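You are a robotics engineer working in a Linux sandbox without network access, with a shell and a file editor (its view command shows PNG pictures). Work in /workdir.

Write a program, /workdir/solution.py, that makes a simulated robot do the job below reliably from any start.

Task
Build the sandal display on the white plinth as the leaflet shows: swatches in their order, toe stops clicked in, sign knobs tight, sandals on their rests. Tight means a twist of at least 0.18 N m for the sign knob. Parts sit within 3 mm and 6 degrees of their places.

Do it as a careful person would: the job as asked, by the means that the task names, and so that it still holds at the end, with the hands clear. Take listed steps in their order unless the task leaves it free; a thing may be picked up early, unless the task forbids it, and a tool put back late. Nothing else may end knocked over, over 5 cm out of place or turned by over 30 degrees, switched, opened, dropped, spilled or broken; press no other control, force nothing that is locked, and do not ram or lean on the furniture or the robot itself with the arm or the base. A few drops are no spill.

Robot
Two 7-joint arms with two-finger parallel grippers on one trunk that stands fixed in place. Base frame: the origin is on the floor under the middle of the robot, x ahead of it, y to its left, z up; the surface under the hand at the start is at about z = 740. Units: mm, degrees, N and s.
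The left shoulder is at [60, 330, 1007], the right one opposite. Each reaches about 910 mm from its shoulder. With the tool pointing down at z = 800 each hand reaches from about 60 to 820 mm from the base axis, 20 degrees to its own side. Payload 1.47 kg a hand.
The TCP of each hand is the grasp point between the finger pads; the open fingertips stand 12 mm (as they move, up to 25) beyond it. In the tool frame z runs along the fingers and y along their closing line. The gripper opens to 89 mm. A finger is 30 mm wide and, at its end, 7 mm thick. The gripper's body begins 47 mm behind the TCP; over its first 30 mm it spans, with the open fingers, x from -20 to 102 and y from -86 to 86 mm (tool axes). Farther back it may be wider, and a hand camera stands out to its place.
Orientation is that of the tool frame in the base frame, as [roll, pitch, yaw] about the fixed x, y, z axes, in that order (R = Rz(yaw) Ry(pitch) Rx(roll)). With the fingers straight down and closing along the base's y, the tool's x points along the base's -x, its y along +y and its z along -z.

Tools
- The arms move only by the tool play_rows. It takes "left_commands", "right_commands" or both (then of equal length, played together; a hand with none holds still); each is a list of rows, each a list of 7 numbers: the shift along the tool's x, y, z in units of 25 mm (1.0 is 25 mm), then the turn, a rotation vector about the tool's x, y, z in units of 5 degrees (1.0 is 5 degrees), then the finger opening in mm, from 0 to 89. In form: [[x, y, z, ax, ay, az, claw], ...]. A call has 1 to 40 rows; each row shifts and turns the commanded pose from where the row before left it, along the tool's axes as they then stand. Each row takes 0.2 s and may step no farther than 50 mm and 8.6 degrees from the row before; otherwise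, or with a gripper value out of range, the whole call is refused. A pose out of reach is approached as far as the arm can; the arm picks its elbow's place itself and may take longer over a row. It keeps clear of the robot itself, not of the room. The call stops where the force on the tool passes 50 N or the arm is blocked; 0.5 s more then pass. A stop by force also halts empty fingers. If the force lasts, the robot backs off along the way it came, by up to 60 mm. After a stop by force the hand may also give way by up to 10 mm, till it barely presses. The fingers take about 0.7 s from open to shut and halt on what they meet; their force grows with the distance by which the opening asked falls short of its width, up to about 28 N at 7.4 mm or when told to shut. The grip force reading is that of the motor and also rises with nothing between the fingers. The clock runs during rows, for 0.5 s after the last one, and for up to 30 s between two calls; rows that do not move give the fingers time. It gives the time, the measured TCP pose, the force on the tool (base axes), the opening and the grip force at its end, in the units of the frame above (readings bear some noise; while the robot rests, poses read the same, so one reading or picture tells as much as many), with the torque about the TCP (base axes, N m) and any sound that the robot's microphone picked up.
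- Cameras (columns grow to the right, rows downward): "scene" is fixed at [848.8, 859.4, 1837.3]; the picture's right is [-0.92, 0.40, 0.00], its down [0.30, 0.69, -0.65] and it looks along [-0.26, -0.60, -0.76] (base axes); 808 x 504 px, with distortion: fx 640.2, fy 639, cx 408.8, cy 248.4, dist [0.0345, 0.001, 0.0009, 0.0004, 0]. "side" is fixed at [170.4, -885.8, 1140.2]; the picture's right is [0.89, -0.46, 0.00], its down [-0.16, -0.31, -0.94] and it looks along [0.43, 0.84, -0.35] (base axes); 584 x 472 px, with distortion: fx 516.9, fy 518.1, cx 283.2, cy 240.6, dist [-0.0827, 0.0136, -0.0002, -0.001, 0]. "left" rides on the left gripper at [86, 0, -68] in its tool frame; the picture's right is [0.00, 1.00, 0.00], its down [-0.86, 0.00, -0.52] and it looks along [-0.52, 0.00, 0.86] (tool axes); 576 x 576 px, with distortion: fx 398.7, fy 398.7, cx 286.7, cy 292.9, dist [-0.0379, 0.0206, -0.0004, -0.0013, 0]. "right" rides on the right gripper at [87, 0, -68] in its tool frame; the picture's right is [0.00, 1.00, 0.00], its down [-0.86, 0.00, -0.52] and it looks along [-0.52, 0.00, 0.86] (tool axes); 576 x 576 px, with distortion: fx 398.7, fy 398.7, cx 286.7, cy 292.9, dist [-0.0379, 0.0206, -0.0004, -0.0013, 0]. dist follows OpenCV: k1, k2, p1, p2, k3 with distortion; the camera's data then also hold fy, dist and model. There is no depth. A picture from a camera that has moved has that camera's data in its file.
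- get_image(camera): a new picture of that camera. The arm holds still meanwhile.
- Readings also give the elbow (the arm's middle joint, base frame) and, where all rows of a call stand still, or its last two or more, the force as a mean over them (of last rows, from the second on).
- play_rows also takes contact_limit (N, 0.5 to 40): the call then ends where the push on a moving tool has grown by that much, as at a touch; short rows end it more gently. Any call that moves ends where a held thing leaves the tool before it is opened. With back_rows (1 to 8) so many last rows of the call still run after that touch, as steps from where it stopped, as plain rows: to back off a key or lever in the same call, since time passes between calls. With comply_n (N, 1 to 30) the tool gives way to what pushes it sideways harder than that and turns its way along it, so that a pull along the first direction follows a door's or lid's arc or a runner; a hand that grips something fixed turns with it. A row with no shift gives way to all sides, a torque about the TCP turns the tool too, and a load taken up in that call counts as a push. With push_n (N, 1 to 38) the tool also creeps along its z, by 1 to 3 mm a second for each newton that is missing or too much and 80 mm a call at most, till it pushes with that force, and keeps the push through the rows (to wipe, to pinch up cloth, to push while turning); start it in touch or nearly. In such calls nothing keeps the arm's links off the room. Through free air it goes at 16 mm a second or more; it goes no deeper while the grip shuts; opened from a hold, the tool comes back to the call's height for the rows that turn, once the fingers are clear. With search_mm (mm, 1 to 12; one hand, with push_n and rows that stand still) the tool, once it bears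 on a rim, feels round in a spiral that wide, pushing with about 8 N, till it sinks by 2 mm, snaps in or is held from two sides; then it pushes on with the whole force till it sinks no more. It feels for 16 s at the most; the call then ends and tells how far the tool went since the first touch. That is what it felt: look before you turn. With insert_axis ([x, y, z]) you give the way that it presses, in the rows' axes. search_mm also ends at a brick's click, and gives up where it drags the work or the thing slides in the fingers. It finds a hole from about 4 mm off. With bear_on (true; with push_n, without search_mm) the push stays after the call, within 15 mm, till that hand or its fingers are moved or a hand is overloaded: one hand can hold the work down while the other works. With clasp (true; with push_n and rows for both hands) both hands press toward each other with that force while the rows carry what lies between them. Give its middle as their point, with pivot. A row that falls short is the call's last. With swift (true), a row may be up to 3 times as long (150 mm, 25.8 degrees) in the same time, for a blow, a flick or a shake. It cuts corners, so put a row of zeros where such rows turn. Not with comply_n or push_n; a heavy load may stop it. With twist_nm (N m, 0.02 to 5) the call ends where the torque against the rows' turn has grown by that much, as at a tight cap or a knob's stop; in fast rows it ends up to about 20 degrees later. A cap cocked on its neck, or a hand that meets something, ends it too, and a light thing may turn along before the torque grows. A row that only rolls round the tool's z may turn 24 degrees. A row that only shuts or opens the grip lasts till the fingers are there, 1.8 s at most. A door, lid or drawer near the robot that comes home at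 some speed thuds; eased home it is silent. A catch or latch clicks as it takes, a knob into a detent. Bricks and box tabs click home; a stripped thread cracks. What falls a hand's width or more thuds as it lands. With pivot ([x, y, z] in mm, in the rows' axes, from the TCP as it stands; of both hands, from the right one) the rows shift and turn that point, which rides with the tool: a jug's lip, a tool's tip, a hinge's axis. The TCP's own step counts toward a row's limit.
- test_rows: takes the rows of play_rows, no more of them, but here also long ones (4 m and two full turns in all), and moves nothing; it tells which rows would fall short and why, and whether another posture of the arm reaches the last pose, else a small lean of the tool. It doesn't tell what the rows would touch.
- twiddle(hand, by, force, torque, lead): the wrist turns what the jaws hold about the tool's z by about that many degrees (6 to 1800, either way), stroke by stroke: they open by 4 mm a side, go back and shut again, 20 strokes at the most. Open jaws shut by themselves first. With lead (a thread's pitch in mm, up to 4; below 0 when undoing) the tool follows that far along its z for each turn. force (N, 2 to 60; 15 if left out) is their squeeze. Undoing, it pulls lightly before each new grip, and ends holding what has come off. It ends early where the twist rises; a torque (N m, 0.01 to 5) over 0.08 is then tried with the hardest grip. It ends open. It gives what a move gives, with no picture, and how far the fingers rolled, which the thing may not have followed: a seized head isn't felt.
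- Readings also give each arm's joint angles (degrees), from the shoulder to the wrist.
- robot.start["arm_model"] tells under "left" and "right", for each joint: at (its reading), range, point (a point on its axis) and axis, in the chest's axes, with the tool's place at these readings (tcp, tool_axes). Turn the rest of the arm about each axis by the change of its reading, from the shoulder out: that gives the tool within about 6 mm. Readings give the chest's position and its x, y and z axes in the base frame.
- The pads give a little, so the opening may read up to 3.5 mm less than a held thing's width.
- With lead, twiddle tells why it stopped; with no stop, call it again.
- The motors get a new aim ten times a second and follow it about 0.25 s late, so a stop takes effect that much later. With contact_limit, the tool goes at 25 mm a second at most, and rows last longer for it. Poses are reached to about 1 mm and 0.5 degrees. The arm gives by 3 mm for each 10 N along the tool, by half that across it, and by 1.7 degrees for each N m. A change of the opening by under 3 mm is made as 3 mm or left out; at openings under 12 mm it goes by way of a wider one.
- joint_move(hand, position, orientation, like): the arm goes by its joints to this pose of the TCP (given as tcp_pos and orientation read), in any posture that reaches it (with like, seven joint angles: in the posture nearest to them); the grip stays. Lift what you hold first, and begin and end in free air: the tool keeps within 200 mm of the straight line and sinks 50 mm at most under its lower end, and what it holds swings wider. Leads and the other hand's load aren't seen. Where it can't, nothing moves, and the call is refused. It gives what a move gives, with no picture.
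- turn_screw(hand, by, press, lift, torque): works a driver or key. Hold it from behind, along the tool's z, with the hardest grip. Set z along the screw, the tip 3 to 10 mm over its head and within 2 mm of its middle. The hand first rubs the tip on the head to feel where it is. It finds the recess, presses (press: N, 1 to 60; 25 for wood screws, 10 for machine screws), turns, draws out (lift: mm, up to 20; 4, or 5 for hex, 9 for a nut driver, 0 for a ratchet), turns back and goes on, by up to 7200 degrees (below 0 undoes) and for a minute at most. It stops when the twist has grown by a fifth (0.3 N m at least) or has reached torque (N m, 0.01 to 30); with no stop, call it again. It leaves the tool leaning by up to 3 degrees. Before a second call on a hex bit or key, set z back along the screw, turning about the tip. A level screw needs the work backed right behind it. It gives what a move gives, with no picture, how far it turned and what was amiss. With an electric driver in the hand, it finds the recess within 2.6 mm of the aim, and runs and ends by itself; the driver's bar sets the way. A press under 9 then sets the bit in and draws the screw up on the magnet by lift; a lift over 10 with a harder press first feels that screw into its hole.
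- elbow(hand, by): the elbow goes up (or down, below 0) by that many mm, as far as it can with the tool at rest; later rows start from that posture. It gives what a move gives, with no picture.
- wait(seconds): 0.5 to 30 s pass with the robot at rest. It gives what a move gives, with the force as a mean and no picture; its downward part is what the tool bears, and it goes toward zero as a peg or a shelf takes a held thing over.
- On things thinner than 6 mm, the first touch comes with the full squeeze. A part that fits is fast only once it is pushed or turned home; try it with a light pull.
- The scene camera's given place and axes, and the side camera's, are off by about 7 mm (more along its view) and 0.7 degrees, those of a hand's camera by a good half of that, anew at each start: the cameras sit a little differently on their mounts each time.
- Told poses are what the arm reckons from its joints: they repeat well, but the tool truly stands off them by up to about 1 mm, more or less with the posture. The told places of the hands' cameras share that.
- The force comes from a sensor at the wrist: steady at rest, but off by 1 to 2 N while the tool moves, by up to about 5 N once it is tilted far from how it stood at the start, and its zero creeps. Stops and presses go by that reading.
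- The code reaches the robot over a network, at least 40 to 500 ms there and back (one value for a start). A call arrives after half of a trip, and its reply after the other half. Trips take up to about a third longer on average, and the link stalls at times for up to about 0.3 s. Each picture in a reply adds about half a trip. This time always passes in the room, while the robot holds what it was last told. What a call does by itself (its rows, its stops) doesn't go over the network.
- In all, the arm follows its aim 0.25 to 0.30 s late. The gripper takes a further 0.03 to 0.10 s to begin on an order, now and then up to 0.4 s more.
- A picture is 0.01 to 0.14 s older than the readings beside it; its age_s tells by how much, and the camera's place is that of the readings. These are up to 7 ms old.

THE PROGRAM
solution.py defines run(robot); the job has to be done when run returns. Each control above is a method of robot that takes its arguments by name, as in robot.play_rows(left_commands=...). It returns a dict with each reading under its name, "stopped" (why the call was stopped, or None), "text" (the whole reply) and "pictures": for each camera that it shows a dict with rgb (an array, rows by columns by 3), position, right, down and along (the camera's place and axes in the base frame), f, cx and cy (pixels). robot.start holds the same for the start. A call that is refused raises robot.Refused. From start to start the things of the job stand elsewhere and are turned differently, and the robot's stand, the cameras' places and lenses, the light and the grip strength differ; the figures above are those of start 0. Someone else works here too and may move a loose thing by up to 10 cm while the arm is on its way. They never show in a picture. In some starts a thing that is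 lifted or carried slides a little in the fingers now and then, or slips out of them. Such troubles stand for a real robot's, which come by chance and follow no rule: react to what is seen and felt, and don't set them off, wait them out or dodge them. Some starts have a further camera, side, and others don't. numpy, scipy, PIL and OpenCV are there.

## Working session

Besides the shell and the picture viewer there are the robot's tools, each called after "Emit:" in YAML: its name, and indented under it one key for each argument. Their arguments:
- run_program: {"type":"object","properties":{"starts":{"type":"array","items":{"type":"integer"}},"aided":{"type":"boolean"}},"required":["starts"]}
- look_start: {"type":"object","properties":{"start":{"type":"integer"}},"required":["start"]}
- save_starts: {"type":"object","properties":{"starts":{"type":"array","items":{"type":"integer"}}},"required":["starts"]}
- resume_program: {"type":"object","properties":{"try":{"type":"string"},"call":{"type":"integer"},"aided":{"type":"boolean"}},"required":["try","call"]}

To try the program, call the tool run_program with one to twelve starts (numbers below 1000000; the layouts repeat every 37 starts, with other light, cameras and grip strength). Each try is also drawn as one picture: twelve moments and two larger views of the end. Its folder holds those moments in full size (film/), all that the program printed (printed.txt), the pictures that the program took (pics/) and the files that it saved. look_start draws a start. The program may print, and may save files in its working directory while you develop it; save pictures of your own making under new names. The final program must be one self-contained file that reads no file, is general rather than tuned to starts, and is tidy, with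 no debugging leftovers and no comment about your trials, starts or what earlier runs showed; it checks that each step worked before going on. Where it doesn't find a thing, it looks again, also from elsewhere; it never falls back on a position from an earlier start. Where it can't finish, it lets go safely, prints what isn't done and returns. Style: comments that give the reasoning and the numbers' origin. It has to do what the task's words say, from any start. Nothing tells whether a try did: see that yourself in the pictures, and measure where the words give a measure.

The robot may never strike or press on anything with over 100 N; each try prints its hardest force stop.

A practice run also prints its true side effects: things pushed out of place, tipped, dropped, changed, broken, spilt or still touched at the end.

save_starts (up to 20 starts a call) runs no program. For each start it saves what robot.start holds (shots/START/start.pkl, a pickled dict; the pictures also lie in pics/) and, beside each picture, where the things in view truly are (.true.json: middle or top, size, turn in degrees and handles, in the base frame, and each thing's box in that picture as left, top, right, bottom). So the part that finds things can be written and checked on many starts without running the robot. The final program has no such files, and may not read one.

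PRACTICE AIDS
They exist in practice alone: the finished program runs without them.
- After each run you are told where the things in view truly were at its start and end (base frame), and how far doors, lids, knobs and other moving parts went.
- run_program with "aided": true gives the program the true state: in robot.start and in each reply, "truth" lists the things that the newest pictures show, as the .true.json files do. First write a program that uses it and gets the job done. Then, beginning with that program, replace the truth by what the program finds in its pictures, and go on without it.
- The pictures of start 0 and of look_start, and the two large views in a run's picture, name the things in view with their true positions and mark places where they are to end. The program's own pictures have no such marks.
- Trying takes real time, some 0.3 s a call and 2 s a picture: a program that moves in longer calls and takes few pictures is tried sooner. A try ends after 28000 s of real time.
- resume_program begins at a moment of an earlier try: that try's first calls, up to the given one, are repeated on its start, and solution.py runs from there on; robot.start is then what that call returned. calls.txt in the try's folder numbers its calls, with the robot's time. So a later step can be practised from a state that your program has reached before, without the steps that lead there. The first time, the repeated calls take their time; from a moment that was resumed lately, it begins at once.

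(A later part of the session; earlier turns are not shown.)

```bash
cd /workdir; cat src/d_body.py src/e_arm.py
```

```text
# ----------------------------------------------------------------------------------------------
# The robot's body, as boxes in the tool frame (z along the fingers, x toward the hand camera).
# ----------------------------------------------------------------------------------------------

DOWN = np.diag([1.0, -1.0, -1.0])
CAMERA = pose((86.5, 0, -68), np.array([[0, 1, 0], [-0.855, 0, -0.518], [-0.518, 0, 0.855]]).T)
UPPER_ARM, FOREARM = 297.7, 351.2            # from the joint positions in robot.start['arm_model']
WRIST_BACK, WRIST_OFFSET = 247.0, 76.0

# The stated outline of the hand, grown by 3 to 5 mm: palm, motor housing, plug, camera, wrist.
HAND_BOXES = np.vstack([box((-30, 30), (-53, 53), (-90, -45)), box((-41, 41), (-53, 53), (-150, -90)),
                        box((-61, -30), (-20, 20), (-126, -79)), box((68, 111), (-26, 26), (-110, -58)),
                        box((30, 105), (-22, 22), (-165, -95)), box((-46, 46), (-46, 46), (-300, -150))])


def fingertip(opening):
    """How far the fingertips stand beyond the TCP; they swing outward as the fingers shut."""
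    return np.interp(opening, (0, 12, 26, 40, 60, 89), (24.5, 25.4, 25.3, 24.4, 21.2, 12.5))


def finger_boxes(opening, other=None):
    """Per finger: the thin end of the pad, its thick part, and two boxes round the links.

    With another opening, the boxes cover the fingers' whole way between the two."""
    narrow, wide = sorted((opening, opening if other is None else other))
    tip, inner, gap = max(fingertip(narrow), fingertip(wide)), narrow / 2, wide / 2
    knuckle = np.interp(wide, (0, 26, 55, 89), (52, 62, 73, 84)) + 2
    parts = (((-15, 15), (inner, gap + 7), (tip - 13, tip)), ((-15, 15), (inner, gap + 13.5), (tip - 46, tip - 13)),
             ((-11, 11), (inner, gap + 31), (tip - 58, tip - 38)), ((-11, 11), (0, knuckle), (-90, tip - 54)))
    return np.vstack([box(x, np.multiply(y, side), z) for side in (1, -1) for x, y, z in parts])


def hand_boxes(opening, other=None):
    return np.vstack([HAND_BOXES, finger_boxes(opening, other)])


def backed(tool, mm):
    """The tool drawn back along its fingers."""
    return shifted(tool, -mm * tool[..., :3, 2])


def tool_axes(heading, lean=0.0, roll=0.0):
    """Fingers down with the camera toward heading; lean swings the fingers toward the camera."""
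    heading, lean, roll = (np.asarray(a, float)[..., None] for a in np.broadcast_arrays(heading, lean, roll))
    return spin(Z * heading) @ spin(Y * -lean) @ spin(X * roll) @ DOWN


def heading_and_tilt(R):
    """A tool orientation as a heading about the vertical followed by one tilt (a rotation vector)."""
    tilt = swing(-Z, R[..., :3, 2])
    return yaw_of(spin(-tilt) @ R[..., :3, :3]), tilt


class Posture:
    """Where an arm would be, elbow up, for a stack of tool poses.

    The arm picks its own elbow, so this only ranks poses; test_rows has the last word."""

    def __init__(self, shoulder, tools):
        x, z = tools[:, :3, 0], tools[:, :3, 2]
        flange = tools[:, :3, 3] - WRIST_BACK * z
        out = unit((flange - shoulder) * (1, 1, 0))
        left = np.cross(Z, out)
        forearm = unit(out - 0.6 * Z)
        for _ in range(2):
            hinge = np.cross(forearm, z)
            hinge = hinge * np.sign((hinge * left).sum(1, keepdims=True) + 1e-9) + 0.3 * left
            offset = unit(np.cross(z, hinge))
            self.hinge = np.cross(offset, z)
            self.wrist = flange - WRIST_OFFSET * offset
            self.stretch = np.linalg.norm(self.wrist - shoulder, axis=1)
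            line = unit(self.wrist - shoulder)
            up = unit(Z - line * line[:, 2:])
            along = (UPPER_ARM ** 2 - FOREARM ** 2 + self.stretch ** 2) / (2 * self.stretch)
            rise = np.sqrt(np.maximum(UPPER_ARM ** 2 - along ** 2, 0))
            self.elbow = shoulder + line * along[:, None] + up * rise[:, None]
            forearm = unit(self.wrist - self.elbow - up * 77.5)      # its axis passes over the elbow
        self.bend = angle(forearm, z) * np.sign((np.cross(forearm, z) * left).sum(1))
        self.span = np.linalg.norm((self.wrist - shoulder)[:, :2], axis=1)
        self.roll = np.degrees(np.arctan2(-(np.cross(offset, x) * z).sum(1), (offset * x).sum(1)))

    def strain(self):
        """0 for an easy pose, about 1 at the edge of what the arm can do, inf beyond it."""
        strain = (ramp(self.stretch, 600, 645) + ramp(self.span, 260, 170) + ramp(np.abs(self.roll), 140, 180)
                  + ramp(self.bend, 115, 150) + 0.4 * ramp(np.abs(self.bend), 20, 0))
        return np.where((self.stretch > 644) | (self.span < 150), np.inf, strain)

    def boxes(self):
        """The forearm: 44 mm in radius, and wider along the wrist's hinge, which it holds from one side."""
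        return limb_boxes(self.elbow, self.wrist, (78, 44), self.hinge)


def limb_boxes(a, b, half, across=None):
    """One box for each pair of joints a, b, round the link between them, with two half widths."""
    z = unit(b - a)
    x = unit(np.cross(z, Z + 1e-3 * X if across is None else np.cross(across, z)))
    half = np.c_[np.tile(half, (len(a), 1)), np.linalg.norm(b - a, axis=1) / 2 + 0.8 * half[1]]
    return np.stack([(a + b) / 2, half, x, np.cross(z, x), z], axis=1)
# ----------------------------------------------------------------------------------------------
# Moving. Ways are planned round the known things and put to test_rows before they are played.
# ----------------------------------------------------------------------------------------------

ROW_MM, ROW_DEGREES = 48.0, 8.3        # just under the 50 mm and 8.6 degrees that a row may take
WIDE_OPEN = 89.0


class Trouble(Exception):
    """A step did not go as planned; the caller may look again and retry."""


class Stance:
    """A tool pose as position, tilt and a heading that is not wrapped, so that it tells the way round."""

    def __init__(self, p, heading, tilt):
        self.p, self.heading, self.tilt = np.asarray(p, float), heading, tilt

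    @staticmethod
    def near(T, heading):
        own, tilt = heading_and_tilt(T)
        return Stance(T[:3, 3], heading + wrap(own - heading), tilt)

    def at(self, p):
        return Stance(p, self.heading, self.tilt)

    def vector(self):
        """A degree counts as 3 mm: what it moves the hand's body, which lies some 170 mm behind the TCP."""
        return np.r_[self.p, 3 * self.heading, 3 * self.tilt[:2]]

    @staticmethod
    def of(vector):
        return Stance(vector[:3], vector[3] / 3, np.r_[vector[4:] / 3, 0])

    def turn_to(self, other):
        """The most that the tool turns on the way; the two motions add up the more, the more it is tilted."""
        about, over = abs(other.heading - self.heading), np.linalg.norm(other.tilt - self.tilt)
        lean = np.radians(min(90, max(np.linalg.norm(self.tilt), np.linalg.norm(other.tilt))))
        return np.sqrt(about ** 2 + over ** 2 + 2 * about * over * np.sin(lean))

    def seconds_to(self, other):
        return 0.2 * max(np.linalg.norm(other.p - self.p) / ROW_MM, self.turn_to(other) / ROW_DEGREES)

    def poses_to(self, other, mm, degrees):
        """The poses on the straight way there, at most so far apart, without this one."""
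        count = int(np.ceil(max(np.linalg.norm(other.p - self.p) / mm, self.turn_to(other) / degrees, 1)))
        t = np.arange(1, count + 1)[:, None] / count
        headings = self.heading + t[:, 0] * (other.heading - self.heading)
        return pose(self.p + t * (other.p - self.p), spin(self.tilt + t * (other.tilt - self.tilt)) @ tool_axes(headings))


def rows_through(start, poses, opening):
    steps = inverse(np.concatenate([[start], poses[:-1]])) @ poses
    return np.c_[steps[:, :3, 3] / 25, spin_of(steps[:, :3, :3]) / 5, np.full(len(steps), opening)].tolist()


class Link:
    """The calls to the robot, and its latest readings."""

    def __init__(self, robot):
        self.robot, self.reading, self.snaps = robot, dict(robot.start), 0

    def call(self, name, **arguments):
        try:
            reply = getattr(self.robot, name)(**arguments)
        except self.robot.Refused as refusal:
            raise Trouble(f'{name} was refused: {refusal}') from None
        self.reading.update(reply)
        self.snaps += 'heard: snap' in reply['text']
        trace(name, arguments, reply)  #DEV
        return reply


class Arm:
    def __init__(self, link, name):
        self.link, self.name, self.side = link, name, 1 if name == 'left' else -1
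        start = link.robot.start
        model = start['arm_model'][name]
        self.shoulder = np.array(start['chest position']) + np.array(model['point'][0]) @ np.array(start['chest axes'])
        self.roll_sign = -np.sign(np.dot(model['axis'][6], model['tool_axes'][2]))
        self.seat = Seat()
        self.opening = WIDE_OPEN
        self.part, self.held = None, None      # what it holds, and that part's pose in the tool frame
        self.span, self.source = 0.0, None     # how wide that part is, and the place it came from

    def read(self, what):
        return np.array(self.link.reading[f'{self.name}_{what}'], float)

    def told(self):
        return pose(self.read('tcp_pos'), Rotation.from_euler('xyz', self.read('orientation'), degrees=True).as_matrix())

    def tool(self):
        return shifted(self.told(), self.seat.offset)

    def width(self):
        return float(self.read('gripper_width'))

    def holds(self):
        """The opening reads up to 3.5 mm less than the width of a held thing."""
        return max(self.span - 4.0, 0.6) < self.width() < self.span + 2.0

    def bearing(self, p):
        return np.degrees(np.arctan2(p[..., 1] - self.shoulder[1], p[..., 0] - self.shoulder[0]))

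    def stance(self):
        """The last joint tells which way round the hand has come to its heading."""
        T = self.tool()
        return Stance.near(T, self.bearing(T[:3, 3]) + self.roll_sign * self.read('joint angles')[6])

    def stances(self, T):
        """The ways round to a pose: one, or two where the last joint comes near its ends."""
        roll, bearing = Posture(self.shoulder, T[None]).roll[0], self.bearing(T[:3, 3])
        rolls = [roll] + ([roll - 360 * np.sign(roll)] if abs(roll) > 165 else [])
        return [Stance.near(T, bearing + r) for r in rolls]

    def body(self, tool, hand, elbow=None):
        """The whole arm at a pose, with room to spare, for the other arm to keep clear of."""
        posture = Posture(self.shoulder, tool[None])
        elbow = posture.elbow if elbow is None else elbow[None]
        return np.vstack([moved(hand, tool), limb_boxes(self.shoulder[None], elbow, (70, 70)),
                          limb_boxes(elbow, posture.wrist, (78, 70))])

    def own_boxes(self, with_load=True):
        return self.body(self.tool(), self.hand() if with_load else hand_boxes(self.width()), self.read('elbow'))

    def hand(self):
        """The boxes of the hand as it is, with what it holds."""
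        load = [moved(self.part.shape.boxes, self.held)] if self.part else []
        return np.vstack([hand_boxes(self.width())] + load)

    def room(self, poses, hand, obstacles):
        """Clearance and strain of the arm with these hand boxes at each of the poses."""
        posture = Posture(self.shoulder, poses)
        boxes = np.concatenate([moved(hand, poses), posture.boxes()[:, None]], axis=1)
        return clearance(boxes, obstacles), posture.strain()

    def route(self, start, goal, leaving, arriving, obstacles):
        """The lowest free way: out of the one place, across, and into the other. None if there is none.

        leaving and arriving are the hand's boxes; the fingers may move after the way's first leg.
        Low ways keep a drop harmless. Across, 12 mm of room allow for corners that the arm cuts."""
        def free(a, b, need=12.0, hand=arriving):
            gaps, strain = self.room(a.poses_to(b, 15, 5), hand, obstacles)
            return gaps.min() >= need and np.isfinite(strain).all()

        def exits(end, height, hand):
            rise = height - end.p[2]
            if rise < 1:
                return [end]
            here = end.poses_to(end, 1, 1)
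            need = min(4.0, self.room(here, hand, obstacles)[0][0] - 0.5)
            inward = unit((self.shoulder - end.p) * (1, 1, 0))
            ways = [Z, here[0, :3, 2] / min(here[0, 2, 2], -0.4), Z + 0.6 * inward, Z + 1.5 * inward]
            tops = (end.at(end.p + rise * way) for way in ways)
            return [top for top in tops if free(end, top, need, hand)][:2]

        if self.room(start.poses_to(start, 1, 1), arriving, obstacles)[0][0] > 4 and free(start, goal):
            return [start, start, goal]
        base = max(start.p[2], goal.p[2])
        for height in base + np.array([0, 20, 45, 75, 110, 150, 200, 260, 320]):
            entries = exits(goal, height, arriving)
            for a in exits(start, height, leaving) if entries else ():
                if self.room(a.poses_to(a, 1, 1), arriving, obstacles)[0][0] < 4:
                    continue
                for b in entries:
                    if free(a, b):
                        return [start, a, b, goal]
                    middle = (a.p + b.p) / 2
                    middle[:2] = self.shoulder[:2] + 420 * unit((middle - self.shoulder)[:2])
                    via = Stance(middle, (a.heading + b.heading) / 2, (a.tilt + b.tilt) / 2)
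                    if free(a, via) and free(via, b):
                        return [start, a, via, b, goal]
        return None

    def detour(self, start, goal, leaving, arriving, obstacles, tries):
        """A way where the plain ones are blocked: two random trees grow from its ends till they meet."""
        ends = np.array([start.vector(), goal.vector()])
        tight, strain = np.stack([self.room(end.poses_to(end, 1, 1), hand, obstacles)
                                  for end, hand in ((start, leaving), (goal, arriving))], axis=1)
        if np.isinf(strain[1]):
            return None

        def advance(a, b):
            """The last free point on the straight way from a to b. The room asked for grows away from the ends."""
            poses = Stance.of(a).poses_to(Stance.of(b), 10, 3.5)
            points = np.linspace(a, b, len(poses) + 1)
            need = np.minimum(9, tight - 0.7 + 0.1 * np.linalg.norm(points[1:] - ends[:, None], axis=2)).min(0)
            gaps, strain = self.room(poses, leaving if (a == ends[0]).all() else arriving, obstacles)
            return points[np.cumprod((gaps >= need) & np.isfinite(strain)).sum()]

        def grow(tree, toward):
            """A tree is a list of ways from its root; this adds one and returns it."""
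            way = tree[np.linalg.norm([way[-1] - toward for way in tree], axis=1).argmin()]
            point = advance(way[-1], toward)
            if (point != way[-1]).any() and (way is not trees[0][0] or fingers_fit(point)):
                tree.append(way + [point])
                return tree[-1]
            return way

        def fingers_fit(point):
            return self.room(Stance.of(point).poses_to(Stance.of(point), 1, 1), arriving, obstacles)[0][0] > 4

        trees, dice = [[[end]] for end in ends], np.random.default_rng(tries)
        for k in range(tries):
            own, other = trees[k % 2], trees[1 - k % 2]
            near = own[dice.integers(len(own))][-1] if dice.random() < 0.7 else dice.dirichlet((1, 1)) @ ends
            first = grow(own, near + dice.normal((0, 0, 30, 0, 0, 0), (70, 70, 50, 60, 35, 35)) * dice.uniform(0.4, 1.6))
            second = grow(other, first[-1])
            if (first[-1] == second[-1]).all():
                points = (first + second[-2::-1])[::1 if k % 2 == 0 else -1]
                way = points[:2]
                while way[-1] is not points[-1]:               # leave out every corner that can be cut
                    at = next(i for i, point in enumerate(points) if point is way[-1])
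                    way.append(next((point for point in points[:at + 1:-1] if (advance(way[-1], point) == point).all()),
                                    points[at + 1]))
                return [Stance.of(point) for point in way]
        return None

    def reaches(self, way):
        """Whether the arm can follow these stances, the first of which is its present one."""
        for mm, degrees in ((150, 25), (300, 50)):
            poses = np.concatenate([a.poses_to(b, mm, degrees) for a, b in zip(way, way[1:]) if a is not b])
            if len(poses) <= 40:
                break
        try:
            reply = self.link.robot.test_rows(**{f'{self.name}_commands': rows_through(self.tool(), poses, self.opening)})
        except self.link.robot.Refused:
            return False
        return 'fall short' not in reply['text']

    def play(self, rows, **options):
        for at in range(0, len(rows), 40):
            reply = self.link.call('play_rows', **{f'{self.name}_commands': rows[at:at + 40]}, **options)
            if reply['stopped']:
                break
        return reply

    def still(self, count=1):
        return [[0.0] * 6 + [float(self.opening)]] * count

    def follow(self, way, opening=None):
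        """Play a way. Still rows at each corner let the arm, which lags by 0.3 s, catch up.

        The arm swings its elbow round as the hand turns, so long turns pause to raise it again."""
        rows, last, turn = [], self.tool(), 0.0
        for leg, (a, b) in enumerate(zip(way, way[1:])):
            if leg == 1 and opening not in (None, self.opening):
                self.opening = opening
                rows += self.still()
            if a.seconds_to(b) < 1e-4:
                continue
            poses = a.poses_to(b, ROW_MM, ROW_DEGREES)
            for piece in np.array_split(poses, max(1, int(np.ceil(a.turn_to(b) / 130)))):
                rows += rows_through(last, piece, self.opening) + self.still(2)
                last, turn = piece[-1], turn + a.turn_to(b) * len(piece) / len(poses)
                if turn > 50:
                    self.play_to(rows, last)
                    self.raise_elbow()
                    rows, turn = [], 0.0
        if rows:
            self.play_to(rows, last)

    def play_to(self, rows, T):
        stopped = self.play(rows)['stopped']
        if stopped or np.linalg.norm((self.tool() - T)[:3, 3]) > 15:
            raise Trouble(f"the {self.name} arm did not get there: {stopped or 'it fell short'}")

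    def raise_elbow(self):
        sunk = Posture(self.shoulder, self.tool()[None]).elbow[0, 2] - self.read('elbow')[2]
        if sunk > 25:
            self.link.call('elbow', hand=self.name, by=float(sunk - 5))

    def straight_to(self, T, mm=ROW_MM, **options):
        """A short straight move from the measured pose."""
        here = self.stance()
        poses = here.poses_to(Stance.near(T, here.heading), mm, ROW_DEGREES * min(1.0, mm / 15))
        return self.play(rows_through(self.tool(), poses, self.opening) + self.still(), **options)

    def settle(self, T, within=0.4):
        """Take out what a move has missed; each landing scatters by some tenths of a millimetre."""
        for _ in range(3):
            miss = inverse(self.tool()) @ T
            if np.linalg.norm(miss[:3, 3]) < within and np.linalg.norm(spin_of(miss[:3, :3])) < within:
                return
            self.straight_to(T)

    def shift_rows(self, by, mm):
        count = max(1, int(np.ceil(np.linalg.norm(by) / mm)))
        return [[*(self.tool()[:3, :3].T @ by / count / 25).tolist(), 0.0, 0.0, 0.0, float(self.opening)]] * count

    def shift(self, by, mm=ROW_MM, **options):
        """Shift the commanded pose, in base axes."""
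        return self.play(self.shift_rows(np.asarray(by, float), mm), **options)

    def press(self, direction, newtons, **options):
        return self.play(self.still(4), push_n=newtons, insert_axis=(self.tool()[:3, :3].T @ direction).tolist(), **options)

    def grip(self, opening):
        self.opening = float(np.clip(opening, 0, WIDE_OPEN))
        return self.play(self.still(2))

    def view(self):
        reply = self.link.call('get_image', camera=self.name)
        return View(reply['pictures'][self.name], self.told(), self.width(), self.seat)
```

```bash
cd /workdir; cat src/a_geometry.py src/b_models.py
```

```text
import functools
import itertools

import cv2
import numpy as np
from scipy.optimize import linear_sum_assignment
from scipy.spatial import ConvexHull
from scipy.spatial.transform import Rotation

# ----------------------------------------------------------------------------------------------
# Geometry. Poses are 4x4 matrices in mm; most helpers also take stacks of them.
# ----------------------------------------------------------------------------------------------

X, Y, Z = np.eye(3)


def unit(v):
    v = np.asarray(v, float)
    return v / np.maximum(np.linalg.norm(v, axis=-1, keepdims=True), 1e-9)


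def wrap(degrees):
    return (degrees + 180.0) % 360.0 - 180.0


def angle(a, b):
    return np.degrees(np.arccos(np.clip((unit(a) * unit(b)).sum(-1), -1, 1)))


def spin(vector):
    """Rotation matrix of a rotation vector in degrees."""
    return Rotation.from_rotvec(np.asarray(vector, float), degrees=True).as_matrix()


def spin_of(R):
    return Rotation.from_matrix(R).as_rotvec(degrees=True)


def pose(p=(0, 0, 0), R=np.eye(3)):
    p, R = np.asarray(p, float), np.asarray(R, float)
    T = np.zeros(np.broadcast_shapes(p.shape[:-1], R.shape[:-2]) + (4, 4))
    T[..., :3, :3], T[..., :3, 3], T[..., 3, 3] = R, p, 1
    return T


def inverse(T):
    return np.linalg.inv(T)


def apply(T, points):
    return np.asarray(points, float) @ T[:3, :3].T + T[:3, 3]


def shifted(T, by):
    return pose(T[..., :3, 3] + by, T[..., :3, :3])


def turned(T, R, about):
    """T after the rotation R about a point, both given in the base frame."""
    return pose(about + R @ (T[:3, 3] - about), R @ T[:3, :3])


def swing(a, b):
    """Rotation vector of the shortest turn that takes direction a to direction b."""
    return unit(np.cross(a, b)) * np.asarray(angle(a, b))[..., None]


def yaw_of(T):
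    return np.degrees(np.arctan2(T[..., 1, 0], T[..., 0, 0]))


def box(x, y, z, frame=np.eye(4)):
    """A list of one box, from its ranges in a frame. A box is 5 rows: middle, half sizes, axes."""
    limits = np.sort(np.array([x, y, z], float), axis=1)
    half = (limits[:, 1] - limits[:, 0]) / 2
    return np.array([[apply(frame, limits.mean(1)), half, *frame[:3, :3].T]])


def drum(radius, z):
    """Four boxes whose union is the octagon round an upright cylinder."""
    side = radius * np.tan(np.pi / 8)
    return np.vstack([box((-radius, radius), (-side, side), z, pose(R=spin(Z * a)))
                      for a in (0, 45, 90, 135)])


def moved(boxes, T):
    """The boxes at pose T; a stack of n poses gives n lists."""
    out = boxes @ np.swapaxes(T[..., None, :3, :3], -1, -2)
    out[..., 0, :] += T[..., None, :3, 3]
    out[..., 1, :] = boxes[:, 1]
    return out


def grown(boxes, by):
    out = boxes.copy()
    out[..., 1, :] = np.maximum(out[..., 1, :] + by, 0.05)
    return out


def corners(boxes):
    signs = np.array([[x, y, z] for x in (-1, 1) for y in (-1, 1) for z in (-1, 1)])
    return boxes[:, None, 0] + (signs * boxes[:, None, 1]) @ boxes[:, 2:]


def box_gaps(a, b):
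    """Gap between paired boxes by their 15 separating axes; below 0 they overlap."""
    R = a[:, 2:] @ np.swapaxes(b[:, 2:], 1, 2)
    t = np.einsum('nij,nj->ni', a[:, 2:], b[:, 0] - a[:, 0])
    size, ha, hb = np.abs(R), a[:, 1], b[:, 1]
    faces_a = np.abs(t) - ha - np.einsum('nij,nj->ni', size, hb)
    faces_b = np.abs(np.einsum('nij,ni->nj', R, t)) - hb - np.einsum('nij,ni->nj', size, ha)
    i, j = [1, 2, 0], [2, 0, 1]
    edges = (np.abs(t[:, j, None] * R[:, i] - t[:, i, None] * R[:, j])
             - ha[:, i, None] * size[:, j] - ha[:, j, None] * size[:, i]
             - hb[:, None, i] * size[:, :, j] - hb[:, None, j] * size[:, :, i])
    sine = np.sqrt(np.maximum(1 - R * R, 1e-9))
    edges = np.where(sine > 0.05, edges / sine, -np.inf)
    return np.maximum(np.maximum(faces_a.max(1), faces_b.max(1)), edges.max((1, 2)))


def clearance(movers, obstacles, cap=25.0):
    """For each of n lists of boxes, its least gap to the obstacles, counted up to cap."""
    out = np.full(len(movers), float(cap))
    if not len(movers) or not len(obstacles):
        return out
    flat = movers.reshape(-1, 5, 3)
    span, reach = (np.einsum('ni,nij->nj', b[:, 1], np.abs(b[:, 2:])) for b in (flat, obstacles))
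    near = np.ones((len(flat), len(obstacles)), bool)
    for k in range(3):
        near &= np.abs(flat[:, None, 0, k] - obstacles[:, 0, k]) < span[:, None, k] + reach[:, k] + cap
    i, j = np.nonzero(near)
    for at in range(0, len(i), 50000):
        part = slice(at, at + 50000)
        np.minimum.at(out, i[part] // movers.shape[1], box_gaps(flat[i[part]], obstacles[j[part]]))
    return out


def ray_lengths(origins, directions, boxes):
    """How many times its direction vector each ray runs till it meets a box (inf if never)."""
    if not len(boxes):
        return np.full(len(directions), np.inf)
    axes = boxes[:, 2:].reshape(-1, 3).T
    start = (np.atleast_2d(origins) @ axes).reshape(-1, len(boxes), 3)
    start = start - np.einsum('kij,kj->ki', boxes[:, 2:], boxes[:, 0])
    step = (directions @ axes).reshape(-1, len(boxes), 3)
    step = np.where(np.abs(step) < 1e-9, 1e-9, step)
    middle, half = -start / step, boxes[:, 1] / np.abs(step)
    enter, leave = (middle - half).max(2), (middle + half).min(2)
    return np.where((enter < leave) & (leave > 0), np.maximum(enter, 0), np.inf).min(1)

# ----------------------------------------------------------------------------------------------
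# Models of the kit. All sizes are the parts' own, measured in close-up pictures and by touch.
# A part's frame has its origin in the middle of its foot and z up, as it sits in the display.
# ----------------------------------------------------------------------------------------------


def ring(radius, z, at=(0, 0), count=24):
    a = np.arange(count) * 2 * np.pi / count
    return np.c_[at[0] + radius * np.cos(a), at[1] + radius * np.sin(a), np.full(count, z)]


def oblong(x, y, z, at=(0, 0)):
    """The corners, counter-clockwise, of a level rectangle with the half sizes x and y."""
    return np.array([[at[0] + i * x, at[1] + j * y, z] for i, j in ((1, -1), (1, 1), (-1, 1), (-1, -1))])


def hull_planes(points):
    return np.unique(ConvexHull(points).equations.round(4), axis=0)


class Solid:
    """A body stretched over a stack of outlines, as edges with the faces to either side."""

    def __init__(self, outlines, colour=None):
        v = np.array(outlines, float)
        after = np.roll(v, -1, axis=1)
        side = unit(np.cross(after[1:] - v[:-1], v[1:] - after[:-1]))
        caps = [np.tile(unit(np.cross(v[k], after[k]).sum(0)) * sign, (1, v.shape[1], 1))
                for k, sign in ((0, -1), (-1, 1))]
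        faces = np.vstack([caps[0], side, caps[1]])
        groups = ((v, v[:-1]), (after, v[1:]), (faces[:-1], side), (faces[1:], np.roll(side, 1, axis=1)))
        self.start, self.end, self.face_a, self.face_b = (np.vstack(g).reshape(-1, 3) for g in groups)
        self.sharp = angle(self.face_a, self.face_b) > 50
        self.colour, self.hole = colour, False
        self.planes = hull_planes(v.reshape(-1, 3))            # what lies behind these is hidden


class Band(Solid):
    """A strap: an arch between two outlines. It is open, so its rims count as outlines on its face."""

    def __init__(self, first, second, colour):
        super().__init__([first, second], colour)
        count = len(first)
        near, far = slice(0, count), slice(count, 2 * count)
        self.face_a[near], self.face_b[far] = self.face_b[near], self.face_a[far]
        self.start[far], self.end[far] = self.end[far].copy(), self.start[far].copy()
        for name in ('start', 'end', 'face_a', 'face_b', 'sharp'):
            setattr(self, name, np.delete(getattr(self, name), [count - 1, 2 * count - 1], axis=0))


class Mark:
    """An outline on a face, counter-clockwise as seen from outside: a hole's rim, for one."""

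    def __init__(self, outline, colour=None):
        self.start = np.array(outline, float)
        self.end = np.roll(self.start, -1, axis=0)
        self.face_a = self.face_b = np.tile(unit(np.cross(self.start, self.end).sum(0)), (len(self.start), 1))
        self.sharp = np.ones(len(self.start), bool)
        self.colour, self.hole, self.planes = colour, colour is None, None


def turned_solid(profile, colour):
    return Solid([ring(radius, z) for radius, z in profile], colour)


def block(x, y, z, colour=None, at=(0, 0)):
    return Solid([oblong(x, y, z[0], at), oblong(x, y, z[1], at)], colour)


class Shape:
    """What the cameras match (points along the edges) and what the planner avoids (boxes).

    Parts that come in pairs share one shape, which tells that either may stand in for the other."""

    def __init__(self, pieces, boxes, spacing=2.5):
        self.pieces, self.boxes = pieces, boxes
        rows = []
        for index, piece in enumerate(pieces):
            for a, b, *faces, sharp in zip(piece.start, piece.end, piece.face_a, piece.face_b, piece.sharp):
                count = max(1, round(np.linalg.norm(b - a) / spacing))
                rows += [[*(a + (b - a) * (k + 0.5) / count), *((b - a) / count), *faces[0], *faces[1],
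                          sharp, piece.hole, index] for k in range(count)]
        rows = np.array(rows)
        self.points, self.steps, self.face_a, self.face_b = np.split(rows[:, :12], 4, axis=1)
        self.sharp, self.hole, self.piece = rows[:, 12] > 0, rows[:, 13] > 0, rows[:, 14].astype(int)
        self.mark = self.sharp & (self.face_a == self.face_b).all(1)
        self.vertices = np.vstack([piece.start for piece in pieces])
        self.middle = (self.vertices.min(0) + self.vertices.max(0)) / 2
        self.size = np.ptp(self.vertices, axis=0)


# The kit's frame lies in the middle of the plinth's top, x away from the robot, y to its left.
BOARD_Z, TABLE_Z = -16.0, -25.0
BOARD_X, BOARD_Y = (-169.0, 189.0), (-439.0, 439.0)
WELLS = [(59.0 - 46 * k, 122.4) for k in range(5)]            # from far to near
RECESS = (-132.0, -114.3)
POST_Y, POLE_X, POLE_Y = 50.0, 138.5, 118.0
RACK_Y, PEG_Y = 410.0, 325.0
SEAT_DEPTH = 8.0                                              # of the wells and the recess


TABLE_TOP = box((-197, 560), (-900, 472), (-55, TABLE_Z))


def plinth_shape():
    pieces = [block(155, 145, (BOARD_Z, 0), 'white'), Mark(oblong(12.4, 25.4, 0, RECESS))]
    pieces += [Mark(ring(13.4, 0, well)) for well in WELLS]
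    for side in (1, -1):
        pieces += [Mark(oblong(8.3, 8.3, 22.5, (0, side * POST_Y))),
                   Mark(oblong(6.3, 6.3, 27, (POLE_X, side * POLE_Y)))]
    return Shape(pieces, box((-155, 155), (-145, 145), (-40, 0)), spacing=4)


def fixture_boxes():
    """Table, board, plinth with its sockets, and the racks and stands that the parts come in."""
    boxes = [box((-600, 900), (-1200, 1200), (-100, TABLE_Z)), box(BOARD_X, BOARD_Y, (-40, BOARD_Z)),
             box((-155, 155), (-145, 145), (-40, 0)),
             box((143.5, 151), (240, 369), (-40, -2)), box((166, 173.5), (240, 369), (-40, -2)),
             box((-157, -133), (378, 436), (-40, -2))]
    for side in (1, -1):
        for x, y, half, top in ((0, POST_Y, 12, 22.5), (POLE_X, POLE_Y, 10, 27),
                                (-9.5, PEG_Y, 14, -4), (-9.5, PEG_Y, 4.5, 12)):
            boxes.append(box((x - half, x + half), (side * y - half, side * y + half), (-40, top)))
        boxes.append(box((-59, 99), (side * RACK_Y - 16, side * RACK_Y + 16), (-40, 6)))
    return np.vstack(boxes)


def floor_height(x, y):
    """Height of table, board or plinth at places in the kit's frame."""
    on_board = (x > BOARD_X[0]) & (x < BOARD_X[1]) & (y > BOARD_Y[0]) & (y < BOARD_Y[1])
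    return np.select([(np.abs(x) < 155) & (np.abs(y) < 145), on_board], [0.0, BOARD_Z], TABLE_Z)


def swatch_shape(colour):
    """A drum with a chamfered foot and a domed top."""
    profile = [(11.5, 0), (12.85, 1.3), (12.85, 19.5), (11.7, 22.2), (8.85, 23.2), (3.2, 23.9)]
    return Shape([turned_solid(profile, colour)], drum(13, (0, 24)), spacing=1.5)


def holder_shape():
    return Shape([block(11.8, 24.8, (0, 26), 'black'), Mark(oblong(1.3, 22.5, 26))],
                 box((-12, 12), (-25, 25), (0, 26)))


def ticket_shape():
    return Shape([block(1, 22, (0, 42), 'yellow')], box((-1, 1), (-22, 22), (0, 42)))


def post_shape(height):
    return Shape([block(8, 8, (0, height)), block(4.5, 4.5, (height, height + 18))],
                 np.vstack([box((-8, 8), (-8, 8), (0, height)), box((-4.5, 4.5), (-4.5, 4.5), (height, height + 18))]))


@functools.cache
def pole_shape():
    rod = Solid([ring(2.5, z, count=12) for z in (134, 205)])
    return Shape([block(6, 6, (0, 134)), rod],
                 np.vstack([box((-6, 6), (-6, 6), (0, 134)), box((-2.5, 2.5), (-2.5, 2.5), (134, 205))]), spacing=4)


REST_SLOPE, REST_KINK = 10.4, -115.0


def rest_top(x):
    """Height of a rest's top over the foot of its boss: a slope that ends in a level toe."""
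    return 26.0 + np.maximum(x, REST_KINK) * np.tan(np.radians(REST_SLOPE))


TOE_HOLE = np.array([-127.0, 0.0, rest_top(-127.0)])


@functools.cache
def rest_shape():
    def on_top(outline, by=0.0):
        return np.c_[outline[:, :2], rest_top(outline[:, 0]) + by]

    corner = ring(22, 0, count=20)
    outline = np.vstack([corner[:6] + (78.2, 5, 0), (REST_KINK, 27, 0), corner[5:11] + (-118.4, 5, 0),
                         corner[10:16] + (-118.4, -5, 0), (REST_KINK, -27, 0),
                         corner[[15, 16, 17, 18, 19, 0]] + (78.2, -5, 0)])
    plate = Solid([on_top(outline, -8.2), on_top(outline)], 'brown')
    plate.planes = hull_planes(plate.start[plate.start[:, 0] >= REST_KINK])
    pieces = [plate, block(15.5, 15.5, (0, 15), 'brown'),
              Mark(on_top(oblong(5, 5, 0))), Mark(on_top(ring(3.1, 0, TOE_HOLE, 12)))]
    boxes = [box((-118, 102), (-27, 27), (-8, 0), pose((0, 0, rest_top(0)), spin(Y * -REST_SLOPE))),
             box((-140, -112), (-27, 27), (TOE_HOLE[2] - 8, TOE_HOLE[2])), box((-15.5, 15.5), (-15.5, 15.5), (0, 20))]
    return Shape(pieces, np.vstack(boxes), spacing=4)


@functools.cache
def stop_shape():
    """The origin is at the shoulder, which comes to lie on the rest; the pin points down."""
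    profile = [(6.35, 0), (6.35, 21.5), (5.6, 23.3), (4, 24)]
    return Shape([turned_solid(profile, 'brass'), turned_solid([(2.2, -8.5), (2.9, -6), (2.9, 0)], 'brass')],
                 np.vstack([drum(6.35, (0, 24)), box((-3, 3), (-3, 3), (-8.5, 0))]), spacing=1.5)


def sign_shape():
    holes = [Mark(ring(3.5, 56, (0, side * POLE_Y), 12)) for side in (1, -1)]
    holes += [Mark(ring(3.5, 0, (0, side * POLE_Y), 12)[::-1]) for side in (1, -1)]
    return Shape([block(7, 132, (0, 56), 'teal')] + holes, box((-7, 7), (-132, 132), (0, 56)), spacing=5)


@functools.cache
def knob_shape():
    pieces = [turned_solid([(13.3, 6), (13.3, 19.4), (12.7, 20)], 'black'), turned_solid([(7.5, 0), (7.5, 6)], 'black'),
              Mark(ring(3.1, 20, count=12)), Mark(ring(3.1, 0, count=12)[::-1])]
    return Shape(pieces, np.vstack([drum(13.4, (6, 20)), drum(7.5, (0, 6))]), spacing=2)


# The left sandal's insole, counter-clockwise from the toe's tip, and its height along x.
INSOLE = np.array([(-113, -9), (-110, -17.5), (-102.5, -25.5), (-91.5, -31), (-77, -34.5), (-61, -36.5), (-44, -35.5),
                   (-31, -32.5), (-16, -27), (-1, -22), (17, -20.5), (34, -22), (54, -25), (90, -24.5), (101, -19),
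                   (108.5, -11.5), (112, -0.5), (108.5, 12), (99.5, 18.5), (87, 23), (49, 27), (14, 30.5), (-1, 32),
                   (-21, 35), (-41, 36.5), (-61, 35), (-77, 31), (-92, 23.5), (-103, 14.5), (-111, 2)])
INSOLE_HEIGHT = ((-112, -60, 20, 112), (11, 8, 13.4, 16))
# The edges of its two straps: x at the inner foot, x at the outer foot, y of both feet, height.
STRAPS = np.array([[(-74.4, -69.5, -37.1, 35.4, 34.2), (-42.9, -37.5, -37, 35.8, 40.4)],
                   [(-25.8, -23.6, -23.5, 33.3, 46.7), (10.5, 13, -23.7, 33.2, 51)]])


def sandal_waist(side):
    """Behind the straps the sole's edges run parallel, 51 mm apart and 5 degrees askew."""
    return pose((33, 1.8 * side, 0), spin(Z * -4.6 * side))


def sandal_shape(side):
    """The sandal of the left rest (side 1) or its mirror image for the right one (side -1)."""
    def mirrored(outline):
        return (outline * (1, side, 1))[::side]

    def arch(x_in, x_out, y_in, y_out, height):
        a = np.radians(np.linspace(0, 180, 15))
        across = (1 + np.sign(np.cos(a)) * np.abs(np.cos(a)) ** 0.83) / 2
        return mirrored(np.c_[x_in + (x_out - x_in) * across, y_in + (y_out - y_in) * across,
                              14 + (height - 14) * np.abs(np.sin(a)) ** 0.83])

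    pieces = [Mark(mirrored(np.c_[INSOLE, np.interp(INSOLE[:, 0], *INSOLE_HEIGHT)]), 'tan')]
    pieces += [Band(arch(*front), arch(*back), 'white') for front, back in STRAPS]
    boxes = [box(x, np.multiply(y, side), z) for x, y, z in (
        ((-115, -92), (-33, 25), (0, 11)), ((-92, -20), (-39, 39), (0, 11)), ((-20, 14), (-29, 36), (0, 14)),
        ((56, 115), (-27, 28), (0, 16)), ((-74, -37), (-37, 36), (11, 40)), ((-26, 13), (-24, 33), (11, 51)))]
    return Shape(pieces, np.vstack(boxes + [box((-23, 23), (-26, 26), (0, 15), sandal_waist(side))]), spacing=4)


# The swatches' colours as the leaflet prints them.
PRINTED = dict(blue=(48, 58, 84), red=(120, 54, 46), green=(64, 79, 47), black=(40, 37, 33), yellow=(136, 105, 48))


def on_leaflet(across, up):
    """Points of the leaflet's face, from shares of its 424 x 302 mm; it leans back by 29.5 degrees."""
    across, up = np.broadcast_arrays(across, up)
    return np.c_[302 * up * np.sin(np.radians(29.5)), 424 * (0.5 - across), 302 * up * np.cos(np.radians(29.5))]


def leaflet_shape():
    """Its edge, the dark plan "from above" and some of the frames round its steps."""
    pieces = [Mark(on_leaflet((left, right, right, left), (low, low, high, high))) for left, right, low, high in (
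        (0.7095, 0.865, 0.0335, 0.2665), (0, 1, 0, 1), (0.023, 0.215, 0.027, 0.9), (0.407, 0.6, 0.321, 0.9),
        (0.6, 0.978, 0.027, 0.321), (0.023, 0.791, 0.611, 0.9))]
    for piece in pieces[1:]:
        piece.hole = False
    return Shape(pieces, box((0, 150), (-212, 212), (0, 302), pose(R=spin(Y * 29.5))), spacing=8)
```

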